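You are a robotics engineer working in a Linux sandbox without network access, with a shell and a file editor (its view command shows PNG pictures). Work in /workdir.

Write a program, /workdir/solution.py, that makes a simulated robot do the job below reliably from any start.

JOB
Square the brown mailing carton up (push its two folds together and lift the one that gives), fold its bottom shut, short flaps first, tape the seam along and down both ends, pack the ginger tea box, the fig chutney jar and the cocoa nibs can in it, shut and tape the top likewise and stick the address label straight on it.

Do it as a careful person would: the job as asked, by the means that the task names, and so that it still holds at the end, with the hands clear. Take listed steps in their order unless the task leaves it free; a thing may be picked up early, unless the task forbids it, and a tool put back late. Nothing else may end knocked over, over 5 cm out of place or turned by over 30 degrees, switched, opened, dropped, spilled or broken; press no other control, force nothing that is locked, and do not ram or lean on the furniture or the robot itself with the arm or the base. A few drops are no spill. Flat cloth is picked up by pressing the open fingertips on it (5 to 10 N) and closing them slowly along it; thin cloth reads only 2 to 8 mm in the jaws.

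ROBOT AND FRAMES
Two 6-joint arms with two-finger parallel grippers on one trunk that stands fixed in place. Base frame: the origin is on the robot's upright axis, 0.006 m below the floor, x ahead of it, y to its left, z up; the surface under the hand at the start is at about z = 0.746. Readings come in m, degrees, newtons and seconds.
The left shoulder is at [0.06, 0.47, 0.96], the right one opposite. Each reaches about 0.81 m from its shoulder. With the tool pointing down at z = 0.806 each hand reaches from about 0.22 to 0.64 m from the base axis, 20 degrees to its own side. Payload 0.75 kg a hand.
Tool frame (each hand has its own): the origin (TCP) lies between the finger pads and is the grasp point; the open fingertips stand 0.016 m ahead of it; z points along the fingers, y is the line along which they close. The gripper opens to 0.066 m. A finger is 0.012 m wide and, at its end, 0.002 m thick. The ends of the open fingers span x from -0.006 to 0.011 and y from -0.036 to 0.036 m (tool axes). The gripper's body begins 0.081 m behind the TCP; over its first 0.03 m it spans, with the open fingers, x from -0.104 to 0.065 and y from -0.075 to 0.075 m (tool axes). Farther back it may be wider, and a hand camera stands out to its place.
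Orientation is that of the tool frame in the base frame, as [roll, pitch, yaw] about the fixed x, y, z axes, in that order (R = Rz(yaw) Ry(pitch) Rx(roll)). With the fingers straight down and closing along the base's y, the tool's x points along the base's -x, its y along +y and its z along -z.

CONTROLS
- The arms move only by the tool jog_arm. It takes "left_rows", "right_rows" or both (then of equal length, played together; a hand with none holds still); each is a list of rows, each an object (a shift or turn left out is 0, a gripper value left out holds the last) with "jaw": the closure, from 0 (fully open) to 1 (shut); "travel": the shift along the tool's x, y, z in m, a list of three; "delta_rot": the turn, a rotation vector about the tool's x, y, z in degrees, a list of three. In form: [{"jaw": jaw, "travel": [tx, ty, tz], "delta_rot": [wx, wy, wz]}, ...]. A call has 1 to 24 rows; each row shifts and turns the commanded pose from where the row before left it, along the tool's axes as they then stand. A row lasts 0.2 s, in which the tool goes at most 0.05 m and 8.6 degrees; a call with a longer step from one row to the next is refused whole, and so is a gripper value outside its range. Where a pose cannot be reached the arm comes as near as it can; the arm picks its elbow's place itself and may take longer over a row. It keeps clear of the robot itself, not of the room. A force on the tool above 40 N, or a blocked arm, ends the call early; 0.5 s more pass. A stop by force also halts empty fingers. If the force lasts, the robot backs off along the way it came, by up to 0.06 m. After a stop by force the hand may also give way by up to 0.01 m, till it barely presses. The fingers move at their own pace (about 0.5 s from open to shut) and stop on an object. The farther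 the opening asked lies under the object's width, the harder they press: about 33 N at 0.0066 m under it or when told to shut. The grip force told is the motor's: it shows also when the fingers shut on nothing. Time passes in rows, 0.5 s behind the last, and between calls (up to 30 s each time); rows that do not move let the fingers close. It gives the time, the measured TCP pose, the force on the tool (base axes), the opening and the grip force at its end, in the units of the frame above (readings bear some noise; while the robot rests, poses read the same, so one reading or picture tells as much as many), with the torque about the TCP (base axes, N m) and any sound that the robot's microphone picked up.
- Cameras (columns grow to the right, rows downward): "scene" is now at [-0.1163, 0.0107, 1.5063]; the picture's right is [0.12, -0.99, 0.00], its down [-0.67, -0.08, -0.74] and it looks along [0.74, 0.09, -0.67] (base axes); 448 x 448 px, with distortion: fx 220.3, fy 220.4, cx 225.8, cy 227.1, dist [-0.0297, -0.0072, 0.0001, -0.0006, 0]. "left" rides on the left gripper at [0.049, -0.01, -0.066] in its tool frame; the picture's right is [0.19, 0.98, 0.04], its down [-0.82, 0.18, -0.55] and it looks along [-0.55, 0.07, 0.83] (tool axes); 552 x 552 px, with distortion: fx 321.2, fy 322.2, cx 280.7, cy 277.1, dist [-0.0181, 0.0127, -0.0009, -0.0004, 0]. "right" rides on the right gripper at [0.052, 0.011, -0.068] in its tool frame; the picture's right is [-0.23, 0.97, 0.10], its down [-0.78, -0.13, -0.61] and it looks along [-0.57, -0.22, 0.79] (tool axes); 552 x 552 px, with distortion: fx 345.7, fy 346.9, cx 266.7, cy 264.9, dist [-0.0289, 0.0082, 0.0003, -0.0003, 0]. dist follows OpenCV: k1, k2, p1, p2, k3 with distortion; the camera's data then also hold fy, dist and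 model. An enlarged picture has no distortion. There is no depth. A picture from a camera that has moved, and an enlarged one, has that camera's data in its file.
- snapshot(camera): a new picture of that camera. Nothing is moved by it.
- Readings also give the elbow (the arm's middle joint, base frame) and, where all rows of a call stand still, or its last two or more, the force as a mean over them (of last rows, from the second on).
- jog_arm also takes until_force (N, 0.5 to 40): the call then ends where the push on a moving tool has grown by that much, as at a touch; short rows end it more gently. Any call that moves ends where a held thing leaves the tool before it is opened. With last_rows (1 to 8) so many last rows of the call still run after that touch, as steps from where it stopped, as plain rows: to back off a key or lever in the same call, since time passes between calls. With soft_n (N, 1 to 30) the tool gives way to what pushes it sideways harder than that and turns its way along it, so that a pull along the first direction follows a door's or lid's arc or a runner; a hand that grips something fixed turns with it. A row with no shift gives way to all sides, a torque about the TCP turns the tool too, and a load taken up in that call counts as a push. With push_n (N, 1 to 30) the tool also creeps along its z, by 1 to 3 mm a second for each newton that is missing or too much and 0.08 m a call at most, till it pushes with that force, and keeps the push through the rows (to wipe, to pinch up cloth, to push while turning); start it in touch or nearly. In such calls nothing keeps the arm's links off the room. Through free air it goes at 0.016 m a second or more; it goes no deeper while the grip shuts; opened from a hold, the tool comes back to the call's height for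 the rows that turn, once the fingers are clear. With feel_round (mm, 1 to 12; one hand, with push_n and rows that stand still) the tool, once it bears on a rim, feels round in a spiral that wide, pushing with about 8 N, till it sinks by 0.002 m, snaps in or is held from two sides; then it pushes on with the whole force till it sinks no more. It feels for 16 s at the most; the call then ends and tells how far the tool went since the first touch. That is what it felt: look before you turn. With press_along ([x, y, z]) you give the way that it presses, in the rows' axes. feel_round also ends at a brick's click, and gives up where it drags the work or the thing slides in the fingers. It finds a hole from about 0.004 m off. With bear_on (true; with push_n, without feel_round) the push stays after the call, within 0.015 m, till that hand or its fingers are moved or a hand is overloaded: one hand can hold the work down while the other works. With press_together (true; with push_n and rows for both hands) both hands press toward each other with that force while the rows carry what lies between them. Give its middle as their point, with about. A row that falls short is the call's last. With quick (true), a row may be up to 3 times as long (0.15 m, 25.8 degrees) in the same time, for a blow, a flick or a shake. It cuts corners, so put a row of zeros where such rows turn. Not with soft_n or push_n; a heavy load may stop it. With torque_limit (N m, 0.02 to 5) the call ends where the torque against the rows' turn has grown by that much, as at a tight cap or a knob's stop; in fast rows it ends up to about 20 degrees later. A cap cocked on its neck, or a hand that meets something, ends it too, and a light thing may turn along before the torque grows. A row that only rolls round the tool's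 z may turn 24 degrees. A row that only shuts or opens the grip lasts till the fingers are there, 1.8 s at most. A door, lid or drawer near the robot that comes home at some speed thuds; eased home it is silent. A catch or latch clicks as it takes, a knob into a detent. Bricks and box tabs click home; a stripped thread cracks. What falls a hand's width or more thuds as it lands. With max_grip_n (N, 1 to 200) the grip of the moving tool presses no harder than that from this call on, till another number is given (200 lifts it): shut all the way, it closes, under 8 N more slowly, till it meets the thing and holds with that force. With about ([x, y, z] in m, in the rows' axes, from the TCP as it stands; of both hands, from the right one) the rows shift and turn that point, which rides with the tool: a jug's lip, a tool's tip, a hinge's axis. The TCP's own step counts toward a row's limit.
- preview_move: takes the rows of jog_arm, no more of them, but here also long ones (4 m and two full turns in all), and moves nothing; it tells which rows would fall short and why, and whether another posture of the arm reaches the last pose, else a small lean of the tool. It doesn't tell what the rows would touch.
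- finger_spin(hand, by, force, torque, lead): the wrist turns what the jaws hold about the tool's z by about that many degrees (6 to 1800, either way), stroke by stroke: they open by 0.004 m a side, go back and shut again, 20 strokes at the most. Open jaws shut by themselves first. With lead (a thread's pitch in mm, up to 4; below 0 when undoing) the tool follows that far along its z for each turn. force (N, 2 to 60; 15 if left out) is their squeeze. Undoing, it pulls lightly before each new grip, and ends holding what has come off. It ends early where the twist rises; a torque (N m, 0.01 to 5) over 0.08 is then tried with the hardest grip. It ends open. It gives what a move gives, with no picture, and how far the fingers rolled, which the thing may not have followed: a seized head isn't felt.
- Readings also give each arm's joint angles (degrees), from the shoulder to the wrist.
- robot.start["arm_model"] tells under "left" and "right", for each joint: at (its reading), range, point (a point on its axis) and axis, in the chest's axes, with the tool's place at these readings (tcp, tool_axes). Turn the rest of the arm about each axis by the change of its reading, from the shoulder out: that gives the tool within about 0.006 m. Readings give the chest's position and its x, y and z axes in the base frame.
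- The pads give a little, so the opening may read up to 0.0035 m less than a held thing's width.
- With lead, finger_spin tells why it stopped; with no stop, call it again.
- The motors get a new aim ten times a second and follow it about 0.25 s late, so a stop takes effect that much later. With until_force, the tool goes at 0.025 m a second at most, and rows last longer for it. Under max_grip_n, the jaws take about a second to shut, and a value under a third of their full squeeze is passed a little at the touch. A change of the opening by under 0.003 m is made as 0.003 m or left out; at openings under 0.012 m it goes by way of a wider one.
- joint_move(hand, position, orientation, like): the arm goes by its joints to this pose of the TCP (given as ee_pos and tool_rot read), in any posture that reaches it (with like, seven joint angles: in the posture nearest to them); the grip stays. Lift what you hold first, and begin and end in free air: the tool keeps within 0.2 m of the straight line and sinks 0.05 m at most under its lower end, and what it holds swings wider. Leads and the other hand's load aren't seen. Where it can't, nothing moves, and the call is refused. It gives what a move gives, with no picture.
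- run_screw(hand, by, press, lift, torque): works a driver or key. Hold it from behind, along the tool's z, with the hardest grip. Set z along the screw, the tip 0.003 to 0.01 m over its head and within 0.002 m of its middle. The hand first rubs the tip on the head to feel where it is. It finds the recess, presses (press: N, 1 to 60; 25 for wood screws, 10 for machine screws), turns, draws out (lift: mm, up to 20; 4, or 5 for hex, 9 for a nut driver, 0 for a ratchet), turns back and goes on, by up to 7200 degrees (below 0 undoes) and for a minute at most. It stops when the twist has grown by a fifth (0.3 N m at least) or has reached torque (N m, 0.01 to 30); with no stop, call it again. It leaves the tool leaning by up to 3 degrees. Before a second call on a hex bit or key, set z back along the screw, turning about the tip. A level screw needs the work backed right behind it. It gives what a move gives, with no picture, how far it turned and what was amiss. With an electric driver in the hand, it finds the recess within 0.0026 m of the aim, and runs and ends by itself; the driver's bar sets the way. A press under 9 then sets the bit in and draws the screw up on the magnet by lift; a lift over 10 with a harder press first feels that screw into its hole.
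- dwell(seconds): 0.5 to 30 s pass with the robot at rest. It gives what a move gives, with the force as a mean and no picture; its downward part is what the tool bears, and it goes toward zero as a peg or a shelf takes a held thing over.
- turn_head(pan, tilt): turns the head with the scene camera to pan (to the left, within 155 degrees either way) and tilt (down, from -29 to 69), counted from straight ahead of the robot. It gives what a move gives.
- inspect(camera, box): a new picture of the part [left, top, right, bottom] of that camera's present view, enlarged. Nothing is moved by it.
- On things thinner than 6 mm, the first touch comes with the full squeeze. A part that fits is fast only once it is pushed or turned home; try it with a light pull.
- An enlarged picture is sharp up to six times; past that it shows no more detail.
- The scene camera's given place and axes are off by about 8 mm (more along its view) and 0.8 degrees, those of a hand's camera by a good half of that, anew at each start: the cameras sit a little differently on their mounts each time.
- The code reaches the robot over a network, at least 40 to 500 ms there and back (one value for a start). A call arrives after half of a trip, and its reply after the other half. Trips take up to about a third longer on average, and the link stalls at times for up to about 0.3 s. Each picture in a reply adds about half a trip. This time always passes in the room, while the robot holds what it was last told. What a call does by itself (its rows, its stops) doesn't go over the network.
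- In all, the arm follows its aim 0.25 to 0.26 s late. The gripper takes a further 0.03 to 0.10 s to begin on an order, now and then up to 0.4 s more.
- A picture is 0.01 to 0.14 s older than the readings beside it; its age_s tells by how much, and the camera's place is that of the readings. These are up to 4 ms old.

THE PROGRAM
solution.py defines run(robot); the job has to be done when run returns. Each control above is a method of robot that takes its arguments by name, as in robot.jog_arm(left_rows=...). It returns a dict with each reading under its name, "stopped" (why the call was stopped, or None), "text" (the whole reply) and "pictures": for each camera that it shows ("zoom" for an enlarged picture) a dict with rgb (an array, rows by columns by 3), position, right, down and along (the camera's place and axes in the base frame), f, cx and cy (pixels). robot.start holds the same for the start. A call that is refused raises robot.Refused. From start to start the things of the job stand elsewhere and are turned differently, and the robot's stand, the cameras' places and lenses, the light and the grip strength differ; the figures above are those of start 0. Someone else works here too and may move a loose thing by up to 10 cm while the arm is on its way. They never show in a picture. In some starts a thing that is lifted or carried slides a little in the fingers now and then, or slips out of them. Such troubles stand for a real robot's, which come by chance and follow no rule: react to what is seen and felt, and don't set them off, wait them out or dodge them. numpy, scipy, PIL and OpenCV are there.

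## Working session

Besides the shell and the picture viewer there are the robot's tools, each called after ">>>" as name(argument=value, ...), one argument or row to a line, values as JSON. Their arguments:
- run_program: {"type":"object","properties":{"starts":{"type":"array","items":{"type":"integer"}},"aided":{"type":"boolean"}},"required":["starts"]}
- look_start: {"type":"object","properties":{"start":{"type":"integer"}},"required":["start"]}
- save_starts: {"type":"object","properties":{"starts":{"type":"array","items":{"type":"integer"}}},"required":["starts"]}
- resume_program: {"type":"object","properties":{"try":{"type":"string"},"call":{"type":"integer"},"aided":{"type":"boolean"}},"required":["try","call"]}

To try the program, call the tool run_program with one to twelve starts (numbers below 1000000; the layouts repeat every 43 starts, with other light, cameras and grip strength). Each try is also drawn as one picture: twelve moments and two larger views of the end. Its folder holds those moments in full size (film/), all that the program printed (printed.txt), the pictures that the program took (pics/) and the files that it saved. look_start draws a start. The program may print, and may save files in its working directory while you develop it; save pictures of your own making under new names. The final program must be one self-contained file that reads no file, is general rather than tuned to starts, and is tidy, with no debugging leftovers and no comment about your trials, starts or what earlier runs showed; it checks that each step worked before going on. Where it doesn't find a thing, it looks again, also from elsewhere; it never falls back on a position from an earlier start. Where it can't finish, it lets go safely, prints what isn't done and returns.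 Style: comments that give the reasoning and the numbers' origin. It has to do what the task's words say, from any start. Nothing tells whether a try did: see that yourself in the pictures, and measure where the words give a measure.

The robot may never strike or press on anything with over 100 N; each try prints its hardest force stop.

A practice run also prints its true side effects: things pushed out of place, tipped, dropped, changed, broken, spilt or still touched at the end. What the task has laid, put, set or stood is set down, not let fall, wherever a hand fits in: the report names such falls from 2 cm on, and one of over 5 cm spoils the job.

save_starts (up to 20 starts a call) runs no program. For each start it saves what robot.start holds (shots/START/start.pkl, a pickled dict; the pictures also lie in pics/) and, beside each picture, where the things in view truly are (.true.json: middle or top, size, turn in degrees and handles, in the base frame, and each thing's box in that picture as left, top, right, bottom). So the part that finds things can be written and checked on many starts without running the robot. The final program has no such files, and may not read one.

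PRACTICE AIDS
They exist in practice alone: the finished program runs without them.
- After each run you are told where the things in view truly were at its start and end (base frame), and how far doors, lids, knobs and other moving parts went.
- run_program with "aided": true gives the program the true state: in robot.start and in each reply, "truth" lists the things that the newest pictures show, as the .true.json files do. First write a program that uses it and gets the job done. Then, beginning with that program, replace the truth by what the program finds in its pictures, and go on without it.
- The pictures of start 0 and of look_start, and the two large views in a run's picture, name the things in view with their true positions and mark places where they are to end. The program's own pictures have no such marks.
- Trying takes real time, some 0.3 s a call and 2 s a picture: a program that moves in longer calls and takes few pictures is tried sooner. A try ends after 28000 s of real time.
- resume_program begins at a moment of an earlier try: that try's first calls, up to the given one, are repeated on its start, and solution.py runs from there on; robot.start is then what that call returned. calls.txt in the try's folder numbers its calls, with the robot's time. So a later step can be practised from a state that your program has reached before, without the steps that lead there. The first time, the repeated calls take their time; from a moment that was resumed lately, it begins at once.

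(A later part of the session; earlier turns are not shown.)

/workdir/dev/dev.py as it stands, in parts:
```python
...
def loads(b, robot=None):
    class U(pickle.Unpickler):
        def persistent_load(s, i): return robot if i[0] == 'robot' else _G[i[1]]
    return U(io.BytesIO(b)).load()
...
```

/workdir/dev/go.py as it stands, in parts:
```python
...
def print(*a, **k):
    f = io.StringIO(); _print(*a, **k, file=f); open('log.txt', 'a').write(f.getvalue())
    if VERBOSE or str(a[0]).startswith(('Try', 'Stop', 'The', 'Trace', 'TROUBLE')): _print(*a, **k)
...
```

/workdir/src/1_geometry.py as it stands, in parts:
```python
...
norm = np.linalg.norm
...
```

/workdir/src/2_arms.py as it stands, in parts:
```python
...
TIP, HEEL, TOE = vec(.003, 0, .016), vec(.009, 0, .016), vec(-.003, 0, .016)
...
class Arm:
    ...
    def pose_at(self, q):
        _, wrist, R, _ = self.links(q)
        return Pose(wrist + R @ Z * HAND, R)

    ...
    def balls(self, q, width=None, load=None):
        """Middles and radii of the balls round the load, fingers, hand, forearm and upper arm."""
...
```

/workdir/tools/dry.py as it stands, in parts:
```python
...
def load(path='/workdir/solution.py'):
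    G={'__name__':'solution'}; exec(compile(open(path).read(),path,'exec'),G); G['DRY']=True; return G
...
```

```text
truly, at the end (base frame, m): brown mailing carton middle [0.375, -0.243, 0.873], turned -49.0 degrees; ginger tea box middle [0.264, 0.25, 0.779], turned -105.0 degrees; brown mailing carton inside top [0.433, -0.193, 0.918], turned -49.0 degrees; fig chutney jar middle [0.617, -0.377, 0.78], turned -48.0 degrees; cocoa nibs can middle [0.596, -0.476, 0.786], turned -90.0 degrees; address label middle [0.485, 0.119, 0.822], turned -91.0 degrees; brown mailing carton left bottom flap middle [0.375, -0.135, 0.958], turned to 2.9 degrees (shut 90.0, open 0.0); brown mailing carton left wall middle [0.375, -0.133, 0.873], turned to 67.6 degrees (shut 90.0, open 0.0); brown mailing carton front bottom flap middle [0.375, -0.243, 0.962], turned to -0.1 degrees (shut 90.0, open 0.0); brown mailing carton left top flap middle [0.374, -0.132, 0.788], turned to -1.4 degrees (shut 90.0, open 0.0); brown mailing carton back bottom flap middle [0.52, -0.192, 0.962], turned to -1.5 degrees (shut 90.0, open 0.0); brown mailing carton back wall middle [0.52, -0.193, 0.873], turned to 112.4 degrees (shut 90.0, open 0.0); brown mailing carton front top flap middle [0.375, -0.243, 0.784], turned to 1.3 degrees (shut 90.0, open 0.0); brown mailing carton right bottom flap middle [0.518, -0.297, 0.958], turned to 9.9 degrees (shut 90.0, open 0.0); brown mailing carton back top flap middle [0.519, -0.193, 0.784], turned to 1.4 degrees (shut 90.0, open 0.0); brown mailing carton right wall middle [0.52, -0.303, 0.873], turned to 67.6 degrees (shut 90.0, open 0.0)
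truly, parts that move: brown mailing carton left bottom flap turns from 90 (shut) to 0 (open) degrees: 0 at the start, 0 to 4.1 on the way, 2.9 at the end; brown mailing carton back bottom flap turns from 90 (shut) to 0 (open) degrees: 0 at the start, -3.9 to 0 on the way, -1.5 at the end; brown mailing carton front bottom flap turns from 90 (shut) to 0 (open) degrees: 0 at the start, -0.5 to 1.7 on the way, -0.1 at the end; brown mailing carton back wall turns from 90 (shut) to 0 (open) degrees: 178 at the start, 45 to 178 on the way, 112.4 at the end; brown mailing carton left wall turns from 90 (shut) to 0 (open) degrees: 2 at the start, 2 to 135 on the way, 67.6 at the end; brown mailing carton back top flap turns from 90 (shut) to 0 (open) degrees: 0 at the start, 0 to 1.4 on the way, 1.4 at the end; brown mailing carton left top flap turns from 90 (shut) to 0 (open) degrees: 0 at the start, -1.4 to 0 on the way, -1.4 at the end; brown mailing carton front top flap turns from 90 (shut) to 0 (open) degrees: 0 at the start, -0.3 to 6.3 on the way, 1.3 at the end
TROUBLE n=122 square_up make_room enter_carton enter travel travel travel travel _logged_play play: an arm could not follow its way
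Trying again, as an arm could not follow its way.
TROUBLE n=172 fold: the carton has slid away from under the fingers
Trying again, as the carton has slid away from under the fingers.
TROUBLE n=180 fold settle roll enter: the right hand has no room or no reach for its way
Trying again, as the right hand has no room or no reach for its way.
TROUBLE n=188 fold settle roll enter: the right hand has no room or no reach for its way
Trying again, as the right hand has no room or no reach for its way.
TROUBLE n=196 fold settle roll enter: the right hand has no room or no reach for its way
Stopped in 3 fold the bottom shut

start 100: the program ran to its end; ended at 1264 s after 461 calls; force stops 0; side effects: none; picture: runs/099_start100/film.png
truly, at the start (base frame, m): brown mailing carton middle [0.476, -0.149, 0.742], turned -69.0 degrees; ginger tea box middle [0.321, 0.067, 0.77], turned -168.0 degrees; brown mailing carton inside top [0.434, -0.165, 0.818], turned -69.0 degrees; fig chutney jar middle [0.41, 0.032, 0.773], turned -95.0 degrees; cocoa nibs can middle [0.372, 0.179, 0.777], turned -88.0 degrees; address label middle [0.519, 0.138, 0.815], turned -51.0 degrees; brown mailing carton front bottom flap middle [0.393, -0.181, 0.742], turned to 0.0 degrees (shut 90.0, open 0.0); brown mailing carton left bottom flap middle [0.384, -0.147, 0.748], turned to 0.0 degrees (shut 90.0, open 0.0); brown mailing carton back bottom flap middle [0.447, -0.321, 0.751], turned to 0.0 degrees (shut 90.0, open 0.0); brown mailing carton left wall middle [0.463, -0.117, 0.748], turned to 2.0 degrees (shut 90.0, open 0.0); brown mailing carton back wall middle [0.53, -0.289, 0.751], turned to 178.0 degrees (shut 90.0, open 0.0); label feeder middle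 [0.539, 0.154, 0.777], turned -51.0 degrees; brown mailing carton left top flap middle [0.542, -0.086, 0.748], turned to 0.0 degrees (shut 90.0, open 0.0); brown mailing carton front top flap middle [0.559, -0.117, 0.742], turned to 0.0 degrees (shut 90.0, open 0.0); brown mailing carton back top flap middle [0.613, -0.257, 0.751], turned to 0.0 degrees (shut 90.0, open 0.0); carton leaflet middle [0.788, -0.161, 0.873], turned -87.0 degrees
truly, at the end (base frame, m): brown mailing carton middle [0.472, -0.178, 0.792], turned -73.0 degrees; ginger tea box middle [0.416, -0.226, 0.777], turned 5.0 degrees; fig chutney jar middle [0.351, -0.19, 0.779], turned 65.0 degrees; cocoa nibs can middle [0.401, -0.152, 0.785], turned 180.0 degrees; address label middle [0.378, -0.21, 0.845], turned -164.0 degrees; red tape gun middle [0.556, -0.593, 0.769], turned 85.0 degrees
truly, parts that move: brown mailing carton front bottom flap turns from 90 (shut) to 0 (open) degrees: 0 at the start, -0.7 to 90.3 on the way, 90 at the end; brown mailing carton left bottom flap turns from 90 (shut) to 0 (open) degrees: 0 at the start, 0 to 95 on the way, 89.7 at the end; brown mailing carton back bottom flap turns from 90 (shut) to 0 (open) degrees: 0 at the start, -1.5 to 90.3 on the way, 90 at the end; brown mailing carton left wall turns from 90 (shut) to 0 (open) degrees: 2 at the start, 2 to 135 on the way, 89.1 at the end; brown mailing carton back wall turns from 90 (shut) to 0 (open) degrees: 178 at the start, 45 to 178 on the way, 90.9 at the end; brown mailing carton left top flap turns from 90 (shut) to 0 (open) degrees: 0 at the start, 0 to 94.3 on the way, 89.9 at the end; brown mailing carton front top flap turns from 90 (shut) to 0 (open) degrees: 0 at the start,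 0 to 90.3 on the way, 90.2 at the end; brown mailing carton back top flap turns from 90 (shut) to 0 (open) degrees: 0 at the start, -0.7 to 90.3 on the way, 90.2 at the end
TROUBLE n=369 tape: the tape has not run in one piece
Trying again, as the tape has not run in one piece.
The end

start 101: the program ran to its end; ended at 1327 s after 486 calls; force stops 1, the hardest at 40 N; side effects: parcel label is still touched; picture: runs/099_start101/film.png
truly, at the start (base frame, m): brown mailing carton middle [0.38, -0.234, 0.745], turned -98.0 degrees; ginger tea box middle [0.264, 0.061, 0.772], turned -89.0 degrees; brown mailing carton inside top [0.335, -0.228, 0.822], turned -98.0 degrees; fig chutney jar middle [0.365, 0.007, 0.776], turned -82.0 degrees; cocoa nibs can middle [0.34, 0.11, 0.781], turned -89.0 degrees; address label middle [0.498, 0.045, 0.818], turned -118.0 degrees; label feeder middle [0.521, 0.033, 0.781], turned -118.0 degrees; brown mailing carton back top flap middle [0.447, -0.395, 0.754], turned to 0.0 degrees (shut 90.0, open 0.0); brown mailing carton back wall middle [0.359, -0.382, 0.754], turned to 178.0 degrees (shut 90.0, open 0.0); brown mailing carton front top flap middle [0.468, -0.246, 0.745], turned to 0.0 degrees (shut 90.0, open 0.0); carton leaflet middle [0.648, -0.298, 0.876], turned -97.0 degrees; brown mailing carton back bottom flap middle [0.271, -0.37, 0.754], turned to 0.0 degrees (shut 90.0, open 0.0); brown mailing carton left top flap middle [0.469, -0.211, 0.751], turned to 0.0 degrees (shut 90.0, open 0.0); brown mailing carton left wall middle [0.384, -0.199, 0.751], turned to 2.0 degrees (shut 90.0, open 0.0); brown mailing carton left bottom flap middle [0.3, -0.187, 0.751], turned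 to 0.0 degrees (shut 90.0, open 0.0); brown mailing carton front bottom flap middle [0.292, -0.222, 0.745], turned to 0.0 degrees (shut 90.0, open 0.0)
truly, at the end (base frame, m): brown mailing carton middle [0.434, -0.198, 0.796], turned -74.0 degrees; ginger tea box middle [0.382, -0.247, 0.779], turned 2.0 degrees; fig chutney jar middle [0.323, -0.202, 0.782], turned -47.0 degrees; cocoa nibs can middle [0.372, -0.179, 0.788], turned -66.0 degrees; address label middle [0.291, 0.504, 1.004], turned -179.0 degrees; red tape gun middle [0.3, -0.703, 0.772], turned -64.0 degrees
truly, parts that move: brown mailing carton back top flap turns from 90 (shut) to 0 (open) degrees: 0 at the start, 0 to 90.3 on the way, 90.2 at the end; brown mailing carton back wall turns from 90 (shut) to 0 (open) degrees: 178 at the start, 45 to 178 on the way, 90.1 at the end; brown mailing carton front top flap turns from 90 (shut) to 0 (open) degrees: 0 at the start, -0.4 to 90.3 on the way, 90.2 at the end; brown mailing carton back bottom flap turns from 90 (shut) to 0 (open) degrees: 0 at the start, 0 to 90.3 on the way, 90 at the end; brown mailing carton left top flap turns from 90 (shut) to 0 (open) degrees: 0 at the start, 0 to 95.5 on the way, 89.9 at the end; brown mailing carton left wall turns from 90 (shut) to 0 (open) degrees: 2 at the start, 2 to 135 on the way, 89.9 at the end; brown mailing carton left bottom flap turns from 90 (shut) to 0 (open) degrees: 0 at the start, -0.3 to 98.9 on the way, 89.7 at the end; brown mailing carton front bottom flap turns from 90 (shut) to 0 (open) degrees: 0 at the start, 0 to 90.7 on the way, 90 at the end
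TROUBLE n=117 square_up make_room enter_carton enter travel travel travel travel _logged_play play: an arm could not follow its way
Trying again, as an arm could not follow its way.
TROUBLE n=130 square_up both trace _logged_play play: a move was stopped: stopped in row 3 (right hand): the force on the tool passed its limit at 40 N (the readings are from after the stop); the commanded pose is now the measured one
Trying again, as a move was stopped: stopped in row 3 (right hand): the force on the tool passed its limit at 40 N (the readings are from after the stop); the commanded pose is now the measured one.
TROUBLE n=396 label take_label: the label has stayed on the feeder
Trying again, as the label has stayed on the feeder.
TROUBLE n=426 label take_label find: the label feeder is not to be seen as it should be
Trying again, as the label feeder is not to be seen as it should be.
TROUBLE n=456 label take_label find: the label feeder is not to be seen as it should be
Trying again, as the label feeder is not to be seen as it should be.
TROUBLE n=486 label take_label find: the label feeder is not to be seen as it should be
Stopped in 12 stick the label on

start 102: the program ran to its end; ended at 1246 s after 431 calls; force stops 0; side effects: none; picture: runs/099_start102/film.png
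truly, at the start (base frame, m): brown mailing carton middle [0.44, -0.132, 0.739], turned -101.0 degrees; ginger tea box middle [0.271, 0.129, 0.766], turned -34.0 degrees; brown mailing carton inside top [0.396, -0.124, 0.815], turned -101.0 degrees; fig chutney jar middle [0.41, 0.12, 0.77], turned -80.0 degrees; cocoa nibs can middle [0.339, 0.208, 0.77], turned -114.0 degrees; address label middle [0.537, 0.135, 0.812], turned -70.0 degrees; brown mailing carton front bottom flap middle [0.352, -0.116, 0.739], turned to 0.0 degrees (shut 90.0, open 0.0); brown mailing carton left bottom flap middle [0.363, -0.082, 0.745], turned to 0.0 degrees (shut 90.0, open 0.0); brown mailing carton back bottom flap middle [0.324, -0.263, 0.748], turned to 0.0 degrees (shut 90.0, open 0.0); brown mailing carton left wall middle [0.446, -0.098, 0.745], turned to 2.0 degrees (shut 90.0, open 0.0); brown mailing carton back wall middle [0.412, -0.28, 0.748], turned to 178.0 degrees (shut 90.0, open 0.0); label feeder middle [0.561, 0.144, 0.774], turned -70.0 degrees; brown mailing carton left top flap middle [0.53, -0.114, 0.745], turned to 0.0 degrees (shut 90.0, open 0.0); brown mailing carton front top flap middle [0.527, -0.149, 0.739], turned to 0.0 degrees (shut 90.0, open 0.0); brown mailing carton back top flap middle [0.499, -0.296, 0.748], turned to 0.0 degrees (shut 90.0, open 0.0); carton leaflet middle [0.695, -0.222, 0.87], turned -92.0 degrees
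truly, at the end (base frame, m): brown mailing carton middle [0.423, -0.188, 0.789], turned -74.0 degrees; ginger tea box middle [0.375, -0.237, 0.772], turned -178.0 degrees; fig chutney jar middle [0.298, -0.203, 0.776], turned 45.0 degrees; cocoa nibs can middle [0.354, -0.163, 0.777], turned 28.0 degrees; address label middle [0.333, -0.217, 0.842], turned -165.0 degrees; red tape gun middle [0.431, -0.576, 0.766], turned -34.0 degrees
truly, parts that move: brown mailing carton front bottom flap turns from 90 (shut) to 0 (open) degrees: 0 at the start, -1.1 to 90.5 on the way, 90 at the end; brown mailing carton left bottom flap turns from 90 (shut) to 0 (open) degrees: 0 at the start, 0 to 96.9 on the way, 89.7 at the end; brown mailing carton back bottom flap turns from 90 (shut) to 0 (open) degrees: 0 at the start, -1.5 to 90.3 on the way, 90 at the end; brown mailing carton left wall turns from 90 (shut) to 0 (open) degrees: 2 at the start, 2 to 135 on the way, 87.6 at the end; brown mailing carton back wall turns from 90 (shut) to 0 (open) degrees: 178 at the start, 45 to 178 on the way, 92.4 at the end; brown mailing carton left top flap turns from 90 (shut) to 0 (open) degrees: 0 at the start, 0 to 94.6 on the way, 89.9 at the end; brown mailing carton front top flap turns from 90 (shut) to 0 (open) degrees: 0 at the start, 0 to 90.3 on the way, 90.2 at the end; brown mailing carton back top flap turns from 90 (shut) to 0 (open) degrees: 0 at the start, 0 to 90.3 on the way, 90.2 at the end
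TROUBLE n=198 tape: the tape has not run in one piece
Trying again, as the tape has not run in one piece.
The end

start 103: the program ran to its end; ended at 712 s after 238 calls; force stops 0; side effects: none; picture: runs/099_start103/film.png
truly, at the start (base frame, m): brown mailing carton middle [0.414, -0.112, 0.744], turned -89.0 degrees; ginger tea box middle [0.217, 0.195, 0.774], turned -88.0 degrees; brown mailing carton inside top [0.369, -0.113, 0.821], turned -89.0 degrees; fig chutney jar middle [0.298, 0.149, 0.776], turned -53.0 degrees; cocoa nibs can middle [0.287, 0.214, 0.782], turned -131.0 degrees; address label middle [0.42, 0.239, 0.818], turned -100.0 degrees; brown mailing carton left bottom flap middle [0.328, -0.079, 0.751], turned to 0.0 degrees (shut 90.0, open 0.0); brown mailing carton front bottom flap middle [0.325, -0.114, 0.744], turned to 0.0 degrees (shut 90.0, open 0.0); brown mailing carton left wall middle [0.413, -0.077, 0.751], turned to 2.0 degrees (shut 90.0, open 0.0); label feeder middle [0.446, 0.235, 0.78], turned -100.0 degrees; brown mailing carton left top flap middle [0.498, -0.075, 0.751], turned to 0.0 degrees (shut 90.0, open 0.0); brown mailing carton back bottom flap middle [0.329, -0.264, 0.754], turned to 0.0 degrees (shut 90.0, open 0.0); brown mailing carton front top flap middle [0.503, -0.11, 0.744], turned to 0.0 degrees (shut 90.0, open 0.0); brown mailing carton back wall middle [0.418, -0.262, 0.754], turned to 178.0 degrees (shut 90.0, open 0.0); brown mailing carton back top flap middle [0.506, -0.26, 0.754], turned to 0.0 degrees (shut 90.0, open 0.0); carton leaflet middle [0.681, -0.133, 0.875], turned -99.0 degrees
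truly, at the end (base frame, m): brown mailing carton middle [0.439, -0.178, 0.795], turned -72.0 degrees; ginger tea box middle [0.217, 0.195, 0.774], turned -88.0 degrees; fig chutney jar middle [0.26, -0.479, 0.776], turned 4.0 degrees; cocoa nibs can middle [0.235, -0.001, 0.782], turned 88.0 degrees; address label middle [0.42, 0.239, 0.818], turned -100.0 degrees; label feeder middle [0.446, 0.235, 0.78], turned -100.0 degrees; brown mailing carton right top flap middle [0.399, -0.308, 0.88], turned to 0.0 degrees (shut 90.0, open 0.0); red tape gun middle [0.534, -0.583, 0.772], turned -10.0 degrees
truly, parts that move: brown mailing carton left bottom flap turns from 90 (shut) to 0 (open) degrees: 0 at the start, 0 to 94.7 on the way, 89.9 at the end; brown mailing carton front bottom flap turns from 90 (shut) to 0 (open) degrees: 0 at the start, 0 to 90.3 on the way, 90.2 at the end; brown mailing carton left wall turns from 90 (shut) to 0 (open) degrees: 2 at the start, 2 to 135 on the way, 89.9 at the end; brown mailing carton left top flap turns from 90 (shut) to 0 (open) degrees: 0 at the start, 0 to 0 on the way, -0 at the end; brown mailing carton back bottom flap turns from 90 (shut) to 0 (open) degrees: 0 at the start, 0 to 90.3 on the way, 90.2 at the end; brown mailing carton front top flap turns from 90 (shut) to 0 (open) degrees: 0 at the start, 0 to 2 on the way, 1.2 at the end; brown mailing carton back wall turns from 90 (shut) to 0 (open) degrees: 178 at the start, 45 to 178 on the way, 90.1 at the end; brown mailing carton back top flap turns from 90 (shut) to 0 (open) degrees: 0 at the start, 0 to 3.2 on the way, 0.3 at the end
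TROUBLE n=219 pack bring bring: no hand can take the ginger tea box
Trying again, as no hand can take the ginger tea box.
TROUBLE n=226 pack bring: no hand can take the ginger tea box
Trying again, as no hand can take the ginger tea box.
TROUBLE n=232 pack bring: no hand can take the ginger tea box
Trying again, as no hand can take the ginger tea box.
TROUBLE n=238 pack bring: no hand can take the ginger tea box
Stopped in 7 pack the ginger tea box
```

```bash
cd /workdir && for s in 96 99 101; do echo "# $s"; grep -B9 -m1 "could not follow" runs/099_start$s/log.txt | grep -v "true tilt" | cut -c1-230; done
```

```text
# 96
  103 look tea_box(hand) q0.94 (0.603 -0.600 -14) moved [3 0] length=0.0836 width=0.0434 height=0.0535 err [8 0] -0 [0.081, 0.042, 0.059]
  106 look flat_carton q0.88 (0.460 -0.214 -102) moved [0 0] 
  109 look flat_carton q0.89 (0.388 -0.146 -84) moved [ 3 -7] 
  spot (0.373 -0.146 -76) 0.013 [] 0s
   TXT 110 left hand out of reach, approached as far as the arm can: row 18 (row 18: the arm would meet the other arm; short by 0.003 m and 0.0 degrees)
   TXT 112 left hand out of reach, approached as far as the arm can: row 1 (row 1: the arm would meet the other arm; short by 0.025 m and 2.0 degrees)
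   TXT 114 left hand out of reach, approached as far as the arm can: row 1 (row 1: the arm would meet the other arm; short by 0.025 m and 2.0 degrees)
TROUBLE n=115 square_up make_room drag enter_carton enter travel travel travel travel _logged_play play: an arm could not follow its way
# 99
  110 look jar(hand) q0.89 (0.614 -0.382 9) moved [-6 -2] width=0.0525 height=0.066 err [-3 -5] 0 [0.052, 0.052, 0.066]
  113 look flat_carton q0.90 (0.467 -0.225 -104) moved [0 0] 
  116 look flat_carton q0.90 (0.368 -0.154 -80) moved [ 5 -4] 
  spot (0.368 -0.154 -80) 0.013 [] 0s
   TXT 117 left hand out of reach, approached as far as the arm can: row 17 (row 17: the arm would meet the other arm; short by 0.005 m and 1.0 degrees)
   TXT 119 left hand out of reach, approached as far as the arm can: row 1 (row 1: the arm would meet the other arm; short by 0.017 m and 1.0 degrees)
   TXT 121 left hand out of reach, approached as far as the arm can: row 1 (row 1: the arm would meet the other arm; short by 0.02 m and 2.0 degrees)
TROUBLE n=122 square_up make_room enter_carton enter travel travel travel travel _logged_play play: an arm could not follow its way
# 101
  105 look jar(hand) q0.87 (0.300 0.225 71) moved [0 5] width=0.0509 height=0.0674 err [-2  1] -0 [0.052, 0.052, 0.066]
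  108 look flat_carton q0.88 (0.376 -0.233 -98) moved [0 0] 
  111 look flat_carton q0.87 (0.342 -0.232 -89) moved [10  1] 
  spot (0.342 -0.232 -89) 0.013 [] 0s
   TXT 112 left hand out of reach, approached as far as the arm can: row 21 (row 21: the arm would meet the other arm; short by 0.012 m and 1.0 degrees)
   TXT 114 left hand out of reach, approached as far as the arm can: row 1 (row 1: the arm would meet the other arm; short by 0.02 m and 1.0 degrees)
   TXT 116 left hand out of reach, approached as far as the arm can: row 1 (row 1: the arm would meet the other arm; short by 0.022 m and 2.0 degrees)
TROUBLE n=117 square_up make_room enter_carton enter travel travel travel travel _logged_play play: an arm could not follow its way
```

```bash
cd /workdir && cat > /tmp/a.py <<'E'
import sys,glob; sys.path.insert(0,'tools')
from lab import *
for st,a0,a1 in ((96,107,114),(99,114,121),(101,109,116)):
    job,n,T,k=loads(open(glob.glob(f'runs/099_start{st}/ck01_*.pkl')[0],'rb').read(),None); last={}
    print('#',st)
    for n,side,motors,read,slide,push,q,w,force in pickle.load(open(f'runs/099_start{st}/log.pkl','rb')):
        a=getattr(job,side); a.q=read+a.offset; a.width=w
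        if a0<=n<=a1:
            A,ra=job.left.balls(job.left.q); B,rb=job.right.balls(job.right.q); d=norm(A[0][:,None]-B[0],axis=-1)-ra[:,None]-rb; i,j=np.unravel_index(d.argmin(),d.shape)
            print(n,side[0],np.round(read),np.round(a.pose_at(a.q).p,3),'aim',np.round(a.pose_at(q).p,3),'gap %.3f'%d.min(),i,j)
E
OMP_NUM_THREADS=1 python3 /tmp/a.py
```

```text
# 96
107 r [36. 47. 72.  0. 63. 45.] [ 0.479 -0.159  0.773] aim [ 0.475 -0.161  0.769] gap 0.555 8 18
108 r [51. 36. 74.  0. 72. 33.] [ 0.378 -0.077  0.865] aim [ 0.375 -0.084  0.859] gap 0.433 8 12
111 l [-49.  41.  58. -10.  66.  29.] [0.423 0.002 0.909] aim [0.419 0.004 0.911] gap -0.010 14 18
113 l [-49.  41.  58. -10.  66.  28.] [0.423 0.002 0.909] aim [0.42  0.004 0.911] gap -0.010 14 18
# 99
114 r [36. 48. 71. -0. 60. 50.] [ 0.489 -0.169  0.772] aim [ 0.494 -0.164  0.771] gap 0.569 8 18
115 r [53. 32. 82. -0. 65. 40.] [ 0.355 -0.089  0.862] aim [ 0.358 -0.084  0.861] gap 0.442 8 12
118 l [-52.  31.  84.  -8.  45.  27.] [0.38  0.024 0.878] aim [0.379 0.029 0.873] gap 0.013 14 17
120 l [-53.  31.  84.  -8.  45.  27.] [0.378 0.023 0.878] aim [0.378 0.028 0.872] gap 0.011 14 17
# 101
109 r [43. 36. 97. -3. 48. 53.] [ 0.39  -0.175  0.768] aim [ 0.397 -0.175  0.769] gap 0.555 8 18
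110 r [ 48.  20. 103.  -3.  56.  50.] [ 0.337 -0.172  0.856] aim [ 0.345 -0.174  0.859] gap 0.520 8 12
113 l [-57.  47.  57. -13.  55.  32.] [ 0.368 -0.068  0.867] aim [ 0.37  -0.071  0.869] gap 0.004 14 17
115 l [-57.  47.  57. -13.  55.  32.] [ 0.367 -0.069  0.867] aim [ 0.369 -0.071  0.869] gap 0.003 14 17
```

```bash
cd /workdir && sed -n '/== 1/,/n=179/p' runs/099_start86/log.txt | grep -v "true tilt" | cut -c1-150 | awk 'NR>8' | head -42; cat > /tmp/a.py <<'E'
import sys,glob; sys.path.insert(0,'tools')
from lab import *
for st,a0,a1 in ((86,118,140),):
    job,n,T,k=loads(open(glob.glob(f'runs/099_start{st}/ck01_*.pkl')[0],'rb').read(),None); print(job.scene.table)
    for n,side,motors,read,slide,push,q,w,force in pickle.load(open(f'runs/099_start{st}/log.pkl','rb')):
        a=getattr(job,side)
        if a0<=n<=a1: print(n,side[0],np.round(read),np.round(a.pose_at(read+a.offset)@TIP,3),'aim',np.round(a.pose_at(q)@TIP,3),np.round(push),np.round(force))
E
OMP_NUM_THREADS=1 python3 /tmp/a.py | head -14
```

```text
  86 grip left off [-2  3 -1] width 46.4
  94 look tea_box(hand) q0.95 (0.361 0.368 70) moved [1 8] length=0.0817 width=0.0468 height=0.0619 err [1 1] -0 [0.083, 0.048, 0.061]
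  98 look jar(hand) q0.93 (0.479 0.083 -90) moved [1 1] width=0.0518 height=0.0676 err [1 2] 0 [0.052, 0.052, 0.066]
  99 grip left off [ 0  1 -2] width 65.9
TROUBLE n=101 square_up make_room clear bring pick grip: the jaws did not close on the fig chutney jar
Trying again, as the jaws did not close on the fig chutney jar.
  spot (0.482 -0.115 -76) 0.013 ['fig'] 1s
  110 look jar(hand) q0.04 (0.468 0.103 -90) moved [-11  20] width=0.05 height=0.0655 err [-10 -55] 0 [0.052, 0.052, 0.066]
  111 look jar q0.86 (0.478 0.159 -90) moved [-1 76] width=0.0531 height=0.0661 err [0 1] 0 [0.052, 0.052, 0.066]
  112 look jar q0.88 (0.478 0.159 -90) moved [-1  0] width=0.0523 height=0.0671 err [0 1] 0 [0.052, 0.052, 0.066]
  112 enter left 0.011 #1 [-32.  23.  87. -10.  54.  32.] ['pick', 'hover']
  114 look jar(hand) q0.91 (0.479 0.160 -90) moved [2 1] width=0.052 height=0.0667 err [1 2] 0 [0.052, 0.052, 0.066]
  115 grip left off [-1  1 -1] width 43.2
  123 look jar(hand) q0.90 (0.339 0.262 69) moved [-1  2] width=0.0518 height=0.0678 err [1 0] 0 [0.052, 0.052, 0.066]
  126 look flat_carton q0.89 (0.482 -0.115 -112) moved [0 0] 
  129 look flat_carton q0.16 (0.491 -0.092 -84) moved [ 9 23] 
  130 look flat_carton q0.88 (0.484 -0.114 -112) moved [2 1] 
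  131 look flat_carton q0.89 (0.483 -0.114 -112) moved [-1  0] 
  spot (0.483 -0.114 -76) 0.013 [] 0s
  134 look flat_carton q0.89 (0.483 -0.114 -112) moved [0 0] 
  137 look flat_carton q0.16 (0.491 -0.091 -84) moved [ 8 23] 
  138 look flat_carton q0.88 (0.484 -0.114 -112) moved [1 0] 
  139 look flat_carton q0.88 (0.484 -0.114 -112) moved [0 0] 
  spot (0.484 -0.114 -76) 0.013 [] 0s
  142 look flat_carton q0.88 (0.484 -0.113 -112) moved [0 0] 
  145 look flat_carton q0.16 (0.502 -0.103 -81) moved [18 11] 
  146 look flat_carton q0.87 (0.484 -0.113 -112) moved [0 1] 
  147 look flat_carton q0.89 (0.484 -0.113 -112) moved [0 0] 
  spot (0.484 -0.113 -76) 0.013 [] 0s
  150 look flat_carton q0.89 (0.484 -0.113 -112) moved [0 0] 
  153 look flat_carton q0.16 (0.491 -0.090 -84) moved [ 7 22] 
  154 look flat_carton q0.89 (0.486 -0.111 -112) moved [2 2] 
  155 look flat_carton q0.88 (0.485 -0.111 -112) moved [0 0] 
  spot (0.485 -0.111 -76) 0.013 [] 0s
  158 look flat_carton q0.88 (0.485 -0.111 -112) moved [0 0] 
  161 look flat_carton q0.15 (0.499 -0.088 -81) moved [14 23] 
  162 look flat_carton q0.88 (0.487 -0.110 -112) moved [1 2] 
  163 look flat_carton q0.89 (0.486 -0.110 -112) moved [-1  0] 
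  spot (0.486 -0.110 -76) 0.013 [] 0s
  166 look flat_carton q0.89 (0.486 -0.110 -112) moved [0 0] 
  169 look flat_carton q0.15 (0.492 -0.088 -84) moved [ 6 22] 
  170 look flat_carton q0.88 (0.487 -0.109 -112) moved [1 1] 
0.7474003190222932
119 l [ -47.   11.  106.   14.   74. -124.] [0.336 0.247 0.904] aim [0.326 0.25  0.899] [0. 0. 0.] [ 9. -9. -3.]
120 l [ -44.   22.  115.   18.   55. -129.] [0.34  0.263 0.795] aim [0.331 0.267 0.793] [ 0.  0. -2.] [ 2. -3.  4.]
121 l [ -44.   22.  115.   18.   55. -130.] [0.341 0.263 0.795] aim [0.331 0.267 0.793] [ 0.  0. -2.] [ 3. -2.  4.]
122 l [ -47.   10.  106.   14.   74. -124.] [0.336 0.246 0.905] aim [0.326 0.25  0.899] [0. 0. 0.] [ 0.  2. -8.]
124 l [  1. -22. 112.  -3.  91.  -1.] [0.297 0.469 1.044] aim [0.292 0.462 1.041] [0. 0. 0.] [ 9. -1.  2.]
125 r [40. 47. 55. -2. 78. 58.] [ 0.485 -0.116  0.846] aim [ 0.489 -0.119  0.847] [0. 0. 0.] [-16. -14.   1.]
127 r [40. 54. 60. -2. 67. 58.] [ 0.484 -0.117  0.758] aim [ 0.489 -0.118  0.757] [ 0.  0. -6.] [-1. -1. 15.]
128 r [41. 48. 53. -2. 79. 23.] [ 0.485 -0.111  0.847] aim [ 0.489 -0.115  0.847] [0. 0. 0.] [-3. -2. -7.]
132 l [  1. -22. 112.  -3.  91.  -1.] [0.297 0.469 1.044] aim [0.292 0.462 1.041] [0. 0. 0.] [10. -1.  3.]
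133 r [40. 48. 54. -2. 79. 58.] [ 0.489 -0.116  0.847] aim [ 0.49  -0.118  0.847] [0. 0. 0.] [20. 17. -1.]
135 r [40. 54. 59. -2. 68. 59.] [ 0.486 -0.118  0.758] aim [ 0.49  -0.117  0.757] [ 0.  0. -6.] [ 4.  4. 16.]
136 r [40. 49. 51. -2. 80. 23.] [ 0.488 -0.11   0.848] aim [ 0.49  -0.114  0.847] [0. 0. 0.] [ 5.  4. -5.]
140 l [  1. -22. 112.  -3.  91.  -1.] [0.297 0.469 1.044] aim [0.292 0.462 1.041] [0. 0. 0.] [ 8. -1.  4.]
```

```bash
cd /workdir && ls runs/099_start98/film | tail -4; cat > /tmp/a.py <<'E'
import sys,glob; sys.path.insert(0,'tools')
from lab import *
import re
for st,a0,a1 in ((98,143,148),(92,153,158),(93,0,0)):
    job,n,T,k=loads(open(glob.glob(f'runs/099_start{st}/ck01_*.pkl')[0],'rb').read(),None); print(st,job.scene.table)
    for n,side,motors,read,slide,push,q,w,force in pickle.load(open(f'runs/099_start{st}/log.pkl','rb')):
        a=getattr(job,side)
        if a0<=n<=a1: print(n,side[0],np.round(read),np.round(a.pose_at(read+a.offset)@TIP,3),'aim',np.round(a.pose_at(q)@TIP,3),np.round(push),np.round(force))
E
OMP_NUM_THREADS=1 python3 /tmp/a.py; grep -A22 "n=125" runs/099_start98/log.txt | cut -c1-170 | grep -v "^Try"; python3 -c "
from PIL import Image
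im=Image.open('runs/099_start98/film.png'); print(im.size); w,h=im.size; im.crop((0,h-w//2,w,h)).resize((1100,550)).save('/tmp/m.png')"
```

```text
08_280s.png
09_347s.png
10_414s.png
11_511s.png
98 0.7336370330635936
143 l [-60.  56.  61. -23.  43.  41.] [ 0.319 -0.099  0.737] aim [ 0.314 -0.102  0.74 ] [ 0.  0. -2.] [-9. 18.  9.]
143 r [ -25.   23.  136. -144.  -37.   35.] [ 0.319 -0.5    0.737] aim [ 0.316 -0.505  0.732] [ 0.  0. -2.] [ 1. -5. 13.]
144 l [-61.  58.  59. -22.  43.  39.] [ 0.317 -0.11   0.737] aim [ 0.314 -0.108  0.74 ] [  0. -12. -14.] [ 9. -6.  5.]
144 r [ -23.   23.  136. -143.  -37.   36.] [ 0.317 -0.49   0.737] aim [ 0.316 -0.495  0.732] [-0. 12. -6.] [  8. -22.  -6.]
146 l [ -56.   54.   83. -104.   27.  122.] [ 0.321 -0.107  0.738] aim [ 0.327 -0.111  0.748] [ 0. -1. -3.] [-2. 10.  9.]
146 r [  19.   -6.  132. -157.  -48.   97.] [ 0.321 -0.313  0.885] aim [ 0.324 -0.311  0.874] [ 0. -1. -4.] [-12. -19.  28.]
147 l [-52.  32.  99. -89.  30. 108.] [ 0.319 -0.051  0.856] aim [ 0.324 -0.053  0.868] [0. 0. 0.] [  6. -11.  -6.]
148 r [  29.    2.  130. -154.  -37.  102.] [ 0.328 -0.253  0.859] aim [ 0.333 -0.256  0.856] [0. 0. 0.] [-2. -0. -1.]
92 0.7401182142041166
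153 l [-61.  57.  59. -19.  43.  38.] [ 0.324 -0.106  0.742] aim [ 0.325 -0.113  0.747] [ 0.  0. -2.] [-8. 16.  7.]
153 r [ -34.   30.  126. -137.  -54.   25.] [ 0.329 -0.51   0.744] aim [ 0.335 -0.51   0.745] [ 0.  0. -2.] [-9.  4. 14.]
154 l [-62.  59.  56. -19.  43.  37.] [ 0.323 -0.117  0.742] aim [ 0.324 -0.119  0.747] [  0. -12. -14.] [ 8. -5.  6.]
154 r [ -33.   30.  128. -135.  -54.   24.] [ 0.324 -0.495  0.744] aim [ 0.335 -0.5    0.745] [-0. 12. -6.] [  7. -21.  -7.]
156 l [-57.  53.  81. -99.  25. 118.] [ 0.324 -0.114  0.744] aim [ 0.332 -0.118  0.75 ] [ 0. -1. -3.] [-1.  6.  8.]
156 r [  15.   -6.  130. -152.  -51.   93.] [ 0.327 -0.319  0.892] aim [ 0.33  -0.311  0.891] [ 0. -1. -4.] [-11. -13.  20.]
157 l [-54.  31.  97. -84.  28. 104.] [ 0.322 -0.06   0.866] aim [ 0.33 -0.06  0.87] [0. 0. 0.] [  7. -10.  -6.]
158 r [  25.    1.  128. -150.  -41.   98.] [ 0.335 -0.261  0.868] aim [ 0.34  -0.259  0.872] [0. 0. 0.] [-2. -2.  2.]
93 0.7451728779183228
TROUBLE n=125 square_up make_room drag enter_carton enter travel travel travel travel _logged_play play: an arm could not follow its way
  spot (0.321 -0.229 -90) 0.013 [] 0s
  131 enter left 0.010 #1 [-62.  55.  49. -17.  44.  30.] ['drag', 'enter_carton']
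  135 look flat_carton q0.81 (0.321 -0.228 -103) moved [0 1] 
        true tilt 0 yaw -103.0 mid [ 0.295 -0.305  0.738] bbf=0 btf=0 bw=178 fbf=0 ftf=0 lbf=0 ltf=0 lw=2
  138 look flat_carton q0.83 (0.319 -0.225 -90) moved [-2  4] 
        true tilt 0 yaw -90.0 mid [ 0.31  -0.304  0.738] bbf=0 btf=0 bw=178 fbf=0 ftf=0 lbf=0 ltf=0 lw=2
  spot (0.319 -0.225 -90) 0.011 [] 0s
  142 look flat_carton q0.88 (0.319 -0.225 -90) moved [0 0] 
        true tilt 0 yaw -90.0 mid [ 0.31  -0.304  0.738] bbf=0 btf=0 bw=178 fbf=0 ftf=0 lbf=0 ltf=0 lw=2
   TXT 148 stopped in row 12 (right hand): the force on the tool passed its limit at 40 N (the readings are from after the stop); the commanded pose is now the measured o
TROUBLE n=148 square_up trace _logged_play play: a move was stopped: stopped in row 12 (right hand): the force on the tool passed its limit at 40 N (the readings are from
  spot (0.319 -0.225 -90) 0.011 [] 0s
  158 look flat_carton q0.16 (0.335 -0.245 -83) moved [ 16 -20] 
        true tilt 0 yaw -94.0 mid [ 0.338 -0.225  0.807] bbf=0 btf=0 bw=109 fbf=1 ftf=0 lbf=1 ltf=-0 lw=71 rbf=0 rw=71
  159 look flat_carton q0.45 (0.427 -0.169 -93) moved [108  56] 
        true tilt 0 yaw -94.0 mid [ 0.338 -0.225  0.807] bbf=0 btf=0 bw=109 fbf=1 ftf=0 lbf=1 ltf=-0 lw=71 rbf=0 rtf=0 rw=71
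  160 look flat_carton q0.45 (0.426 -0.170 -93) moved [-1  0] 
        true tilt 0 yaw -94.0 mid [ 0.338 -0.225  0.807] bbf=0 btf=0 bw=109 fbf=1 ftf=0 lbf=1 ltf=-0 lw=71 rbf=0 rtf=0 rw=71
  169 look lying_carton q0.35 (0.299 -0.224 -88) moved [-20  14] skew=105
        true tilt 0 yaw -93.0 mid [ 0.338 -0.281  0.757] bbf=0 btf=0 bw=164 fbf=-0 ftf=0 lbf=0 ltf=-0 lw=16 rbf=0 rtf=0 rw=16
(1280, 1000)
```

View /tmp/m.png

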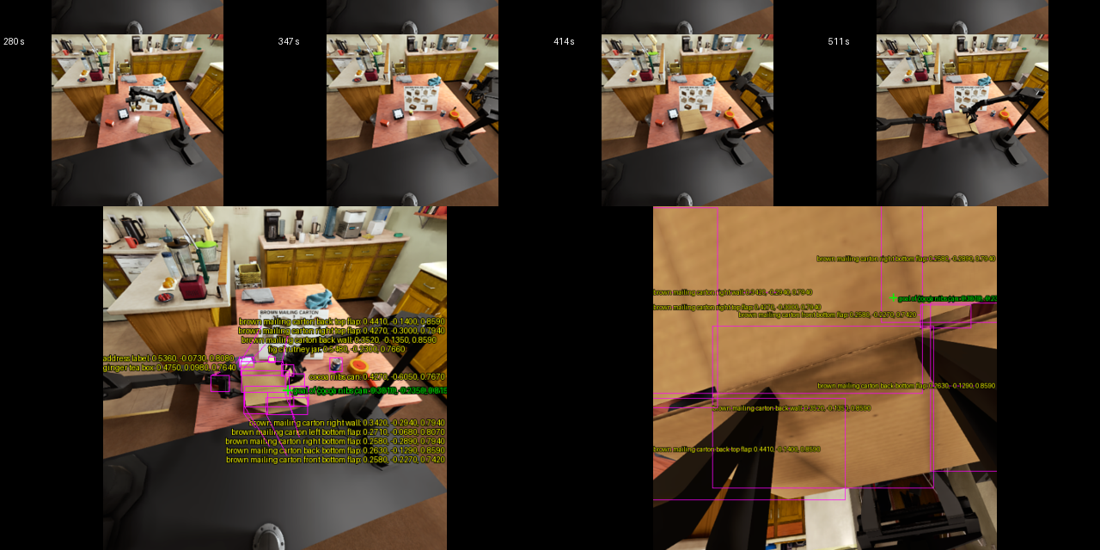

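```bash
cd /workdir && sed -n '/^# A mailing\|^END\|^LENGTH/,/^def tea_box/p' src/4_things.py | head -84; sed -n '/^class Thing/,/^def /p' src/4_things.py | head -22
```

```text
LENGTH, WIDTH, WALL, FLAP, CARD = .2208, .1503, .101, .075, .0035
END, SIDE, TUBE = LENGTH / 2, WIDTH / 2, WALL / 2 + FLAP
FLAT = 2        # the angle at which its short walls lie while it is flat
# Its rim, the height of the upper short flaps' creases, when it stands on its open top flaps
# and when it stands on its shut bottom. The long flaps' creases lie one thickness higher.
BOTTOM_UP, UPRIGHT = TUBE + WALL / 2 - CARD, WALL - CARD
# The tape gun, lying on its side: x from the handle to the nose, z up from the tape's middle.
GUN_HALF = .029
ROLL, ROLL_RADIUS = vec(.04, .0095, 0), .053
ROLLER, ROLLER_RADIUS = vec(.1415, -.0505, 0), .012
HANDLE = vec(-.042, -.017, -.006)       # where it is gripped, close behind the roll
IN_JAWS = Pose(HANDLE, turn('x', -90))  # z from jaw to jaw: it can only slide in x, y and yaw
# The label lies on the feeder's top and juts out at its -y side.
FEEDER_TOP, LABEL_WIDTH, LABEL_LENGTH, LABEL_EDGE = .075, .076, .114, -.083
TABLE_HALF = .6


def face(*corners, colour=None):
    return colour, [*corners, corners[0]]


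def line(*corners):
    return None, corners


def rectangle(x0, x1, y0, y1, z):
    return [(x0, y0, z), (x1, y0, z), (x1, y1, z), (x0, y1, z)]


def circle(x, y, z, radius, angles=range(0, 360, 20)):
    return [(x + radius * cos(angle), y + radius * sin(angle), z) for angle in angles]


def walls(x0, x1, y0, y1, z0, z1):
    low, high = rectangle(x0, x1, y0, y1, z0), rectangle(x0, x1, y0, y1, z1)
    return [face(low[k - 1], low[k], high[k], high[k - 1]) for k in range(4)]


def cuboid(x0, x1, y0, y1, z0, z1, colour=None):
    return [face(*rectangle(x0, x1, y0, y1, z1), colour=colour), *walls(x0, x1, y0, y1, z0, z1)]


def flat_carton(skew=FLAT):
    """The upper layer: a short wall at the angle `skew` and a long one, with slots between their flaps."""
    crease, top, short = WIDTH * cos(skew) - END, .0078 + WIDTH * sin(skew), TUBE - CARD
    fold = crease + LENGTH
    return [line(*[(x, y * side, z) for x, y, z in corners]) for side in (1, -1) for corners in (
        [(-END, 0, .007), (-END, WALL / 2, .007), (CARD - END, WALL / 2, .008), (CARD - END, short, .008),
         (crease - CARD, short, top), (crease - CARD, WALL / 2, top)],
        [(crease + CARD, WALL / 2, top), (crease + CARD, TUBE, top), (fold - CARD, TUBE, top),
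         (fold - CARD, WALL / 2, top), (fold, WALL / 2, top), (fold, 0, top)])]


def lying_carton(skew, near):
    """On a long wall, with the short walls raised to the angle `skew`; its near end is at y = near."""
    shift, top = WIDTH * cos(skew), WIDTH * sin(skew) + CARD
    left, right = shift - END, shift + END
    return [line((left, near, top), (-END, near, 0), (END, near, 0), (right, near, top)),
            face(*rectangle(left, right, near, TUBE, top)),
            face((-END, near, 0), (left, near, top), (left, TUBE, top), (-END, TUBE, 0))]


def skewed(lines, skew):
    return [line(*[(x + y * cos(skew), y, z) for x, y, z in corners]) for _, corners in lines]


def standing_carton(rim, skew, **folds):
    """`folds` tells by how much each of the upper flaps in view is folded in."""
    def flap(angle, out, half, height, yaw):
        tip = out - FLAP * sin(angle), height + FLAP * cos(angle)
        return line(*[(x * cos(yaw) - y * sin(yaw), x * sin(yaw) + y * cos(yaw), z) for y, x, z in (
            (-half, out, height), (-half, *tip), (half, *tip), (half, out, height))])

    short, long = (END, SIDE - CARD, rim), (SIDE, END - CARD, rim + CARD)
    creases = {'left': (*short, 180), 'right': (*short, 0), 'near': (*long, -90), 'far': (*long, 90)}
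    return skewed([line((-END, SIDE, rim), (-END, SIDE, 0), (-END, -SIDE, 0), (END, -SIDE, 0), (END, -SIDE, rim)),
                   line((-END, -SIDE, 0), (-END, -SIDE, rim)),
                   *[flap(angle, *creases[name]) for name, angle in folds.items()]], skew)


def taped_carton(rim, skew):
    """With both edges of the tape, along the top and down the end that the scene camera sees."""
    end, side, top = END + CARD / 2, SIDE + CARD / 2, rim + 2 * CARD
    return skewed([line((-end, side, top), (-end, side, 0), (-end, -side, 0), (end, -side, 0), (end, -side, top)),
class Thing:
    """Something on the table: its model, the room that it takes (a function of what was seen),
    how far it may be turned (None if it is round), the ranges of its sizes, and how it was last
    seen or is expected."""

    def __init__(self, name, model, room, pose, turned, **sizes):
        self.name, self.model, self.room, self.turned, self.sizes = name, model, room, turned, sizes
        self.seen = SimpleNamespace(pose=pose, **{size: np.mean(span) for size, span in sizes.items()})

    @property
    def pose(self):
        return self.seen.pose

    def blocks(self, pose=None):
        return [((pose or self.pose) @ middle, half) for middle, half in self.room(self.seen)]


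def flat_room(seen):
```

```bash
cd /workdir && sed -n '/^def flat_room/,/^def standing_room/p' src/4_things.py; cat > tools/lb.py <<'E'
#!/usr/bin/env python3
# lb.py run first last [side]: the hands' logged places in the base frame
import sys,glob; sys.path.insert(0,'/workdir/tools')
from lab import *
R='/workdir/runs/'+sys.argv[1]; job,n,T,k=loads(open(sorted(glob.glob(R+'/ck*.pkl'))[0],'rb').read(),None)
for n,side,motors,read,slide,push,q,w,force in pickle.load(open(R+'/log.pkl','rb')):
    a=getattr(job,side)
    if int(sys.argv[2])<=n<=int(sys.argv[3]) and side.startswith(''.join(sys.argv[4:])): print(n,side[0],np.round(read).astype(int),np.round(1000*(a.pose_at(q)@TIP)).astype(int),'off',np.round(1000*(a.pose_at(read+a.offset)@TIP-a.pose_at(q)@TIP)).astype(int),'P',np.round(push).astype(int),'F',np.round(force).astype(int),'w%.0f'%(1000*w))
E
chmod +x tools/lb.py; export OMP_NUM_THREADS=1; tools/lb.py 099_start101 126 130; echo; tools/lb.py 099_start96 352 357; grep -B5 "n=355" runs/099_start96/log.txt | cut -c1-160 | head -4; cat > /tmp/a.py <<'E'
import pickle,glob,numpy as np,re
for R in sorted(glob.glob('runs/099_*')):
    st=[(int(m[2]),int(m[1])) for m in re.finditer(r'== (\d+) .* n=(\d+)',open(R+'/log.txt').read())]
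    print(R[-3:],' '.join('%d:%s%d(s%d)'%(n,side[0],np.linalg.norm(f),max(k for a,k in st if a<n)) for n,side,*_,f in pickle.load(open(R+'/log.pkl','rb')) if np.linalg.norm(f)>32))
E
python3 /tmp/a.py
```

```text
def flat_room(seen):
    return [block(Pose(), (-END, -TUBE, 0), (END + WIDTH, TUBE, .008 + WIDTH * sin(getattr(seen, 'skew', FLAT))))]


def lying_room(seen):
    shift = WIDTH * cos(seen.skew)
    return [block(Pose(), (min(shift, 0) - END, seen.near, 0), (max(shift, 0) + END, TUBE, WIDTH + CARD))]


def standing_room(seen):
127 l [-61  59  54 -16  45  37] [ 341 -111  748] off [-3  3 -1] P [ 0  0 -2] F [-5 12  8] w0
127 r [ -22   24  129   31   43 -139] [ 345 -509  744] off [2 3 2] P [ 0  0 -2] F [ 5 -7 20] w0
128 l [-61  61  51 -15  45  36] [ 341 -117  748] off [-2  0 -1] P [  0 -12 -14] F [10 -9  5] w0
128 r [ -21   24  130   32   42 -138] [ 345 -499  744] off [0 3 3] P [ 0 12 -6] F [ 10 -21  -7] w0
130 l [-60  57  59 -20  40  42] [ 347 -109  755] off [-2  3 -2] P [0 0 0] F [-9 17  3] w0
130 r [ -12    0  130   21   55 -116] [ 346 -474  860] off [2 5 2] P [0 0 0] F [-1  1  4] w0

353 r [-18  -1 146 -34   9  40] [ 363 -592  825] off [8 4 3] P [0 0 0] F [2 0 1] w3400
354 r [ -18   17  148 -160   15  167] [ 367 -593  751] off [0 6 1] P [ 0  0 -4] F [-1 -2 22] w3400
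355 r [ -16   17  148 -161   16  169] [ 370 -580  752] off [1 3 0] P [0 0 0] F [-2  4  2] w3400
356 r [-16   0 149 -84   6  91] [ 356 -577  807] off [9 5 8] P [0 0 0] F [ 6 -2 -3] w3400
   TXT 343 heard: snap
  344 rolled [-117   16   64] harder 3 h[4 5 1] slope 70 side -5 roller [-136   -9   50] wall [-110   -3] w21.7
  350 gauge: roller moved [1 0 6] lean 36 | grip 29.2 true h[2 2 1] slope 116 side -8 roller [180 -60 186] wall [-110   -4]
  350 enter right 0.009 #0 [-19.  -2. 145. -33.   9.  41.] ['lay_gun', 'put_down']
100 382:l32(s11)
101 148:r35(s1)
102 
103 
t86 
t92 
t93 116:r37(s1)
t96 332:l32(s11) 392:l38(s11)
t98 146:r35(s1)
t99 
```

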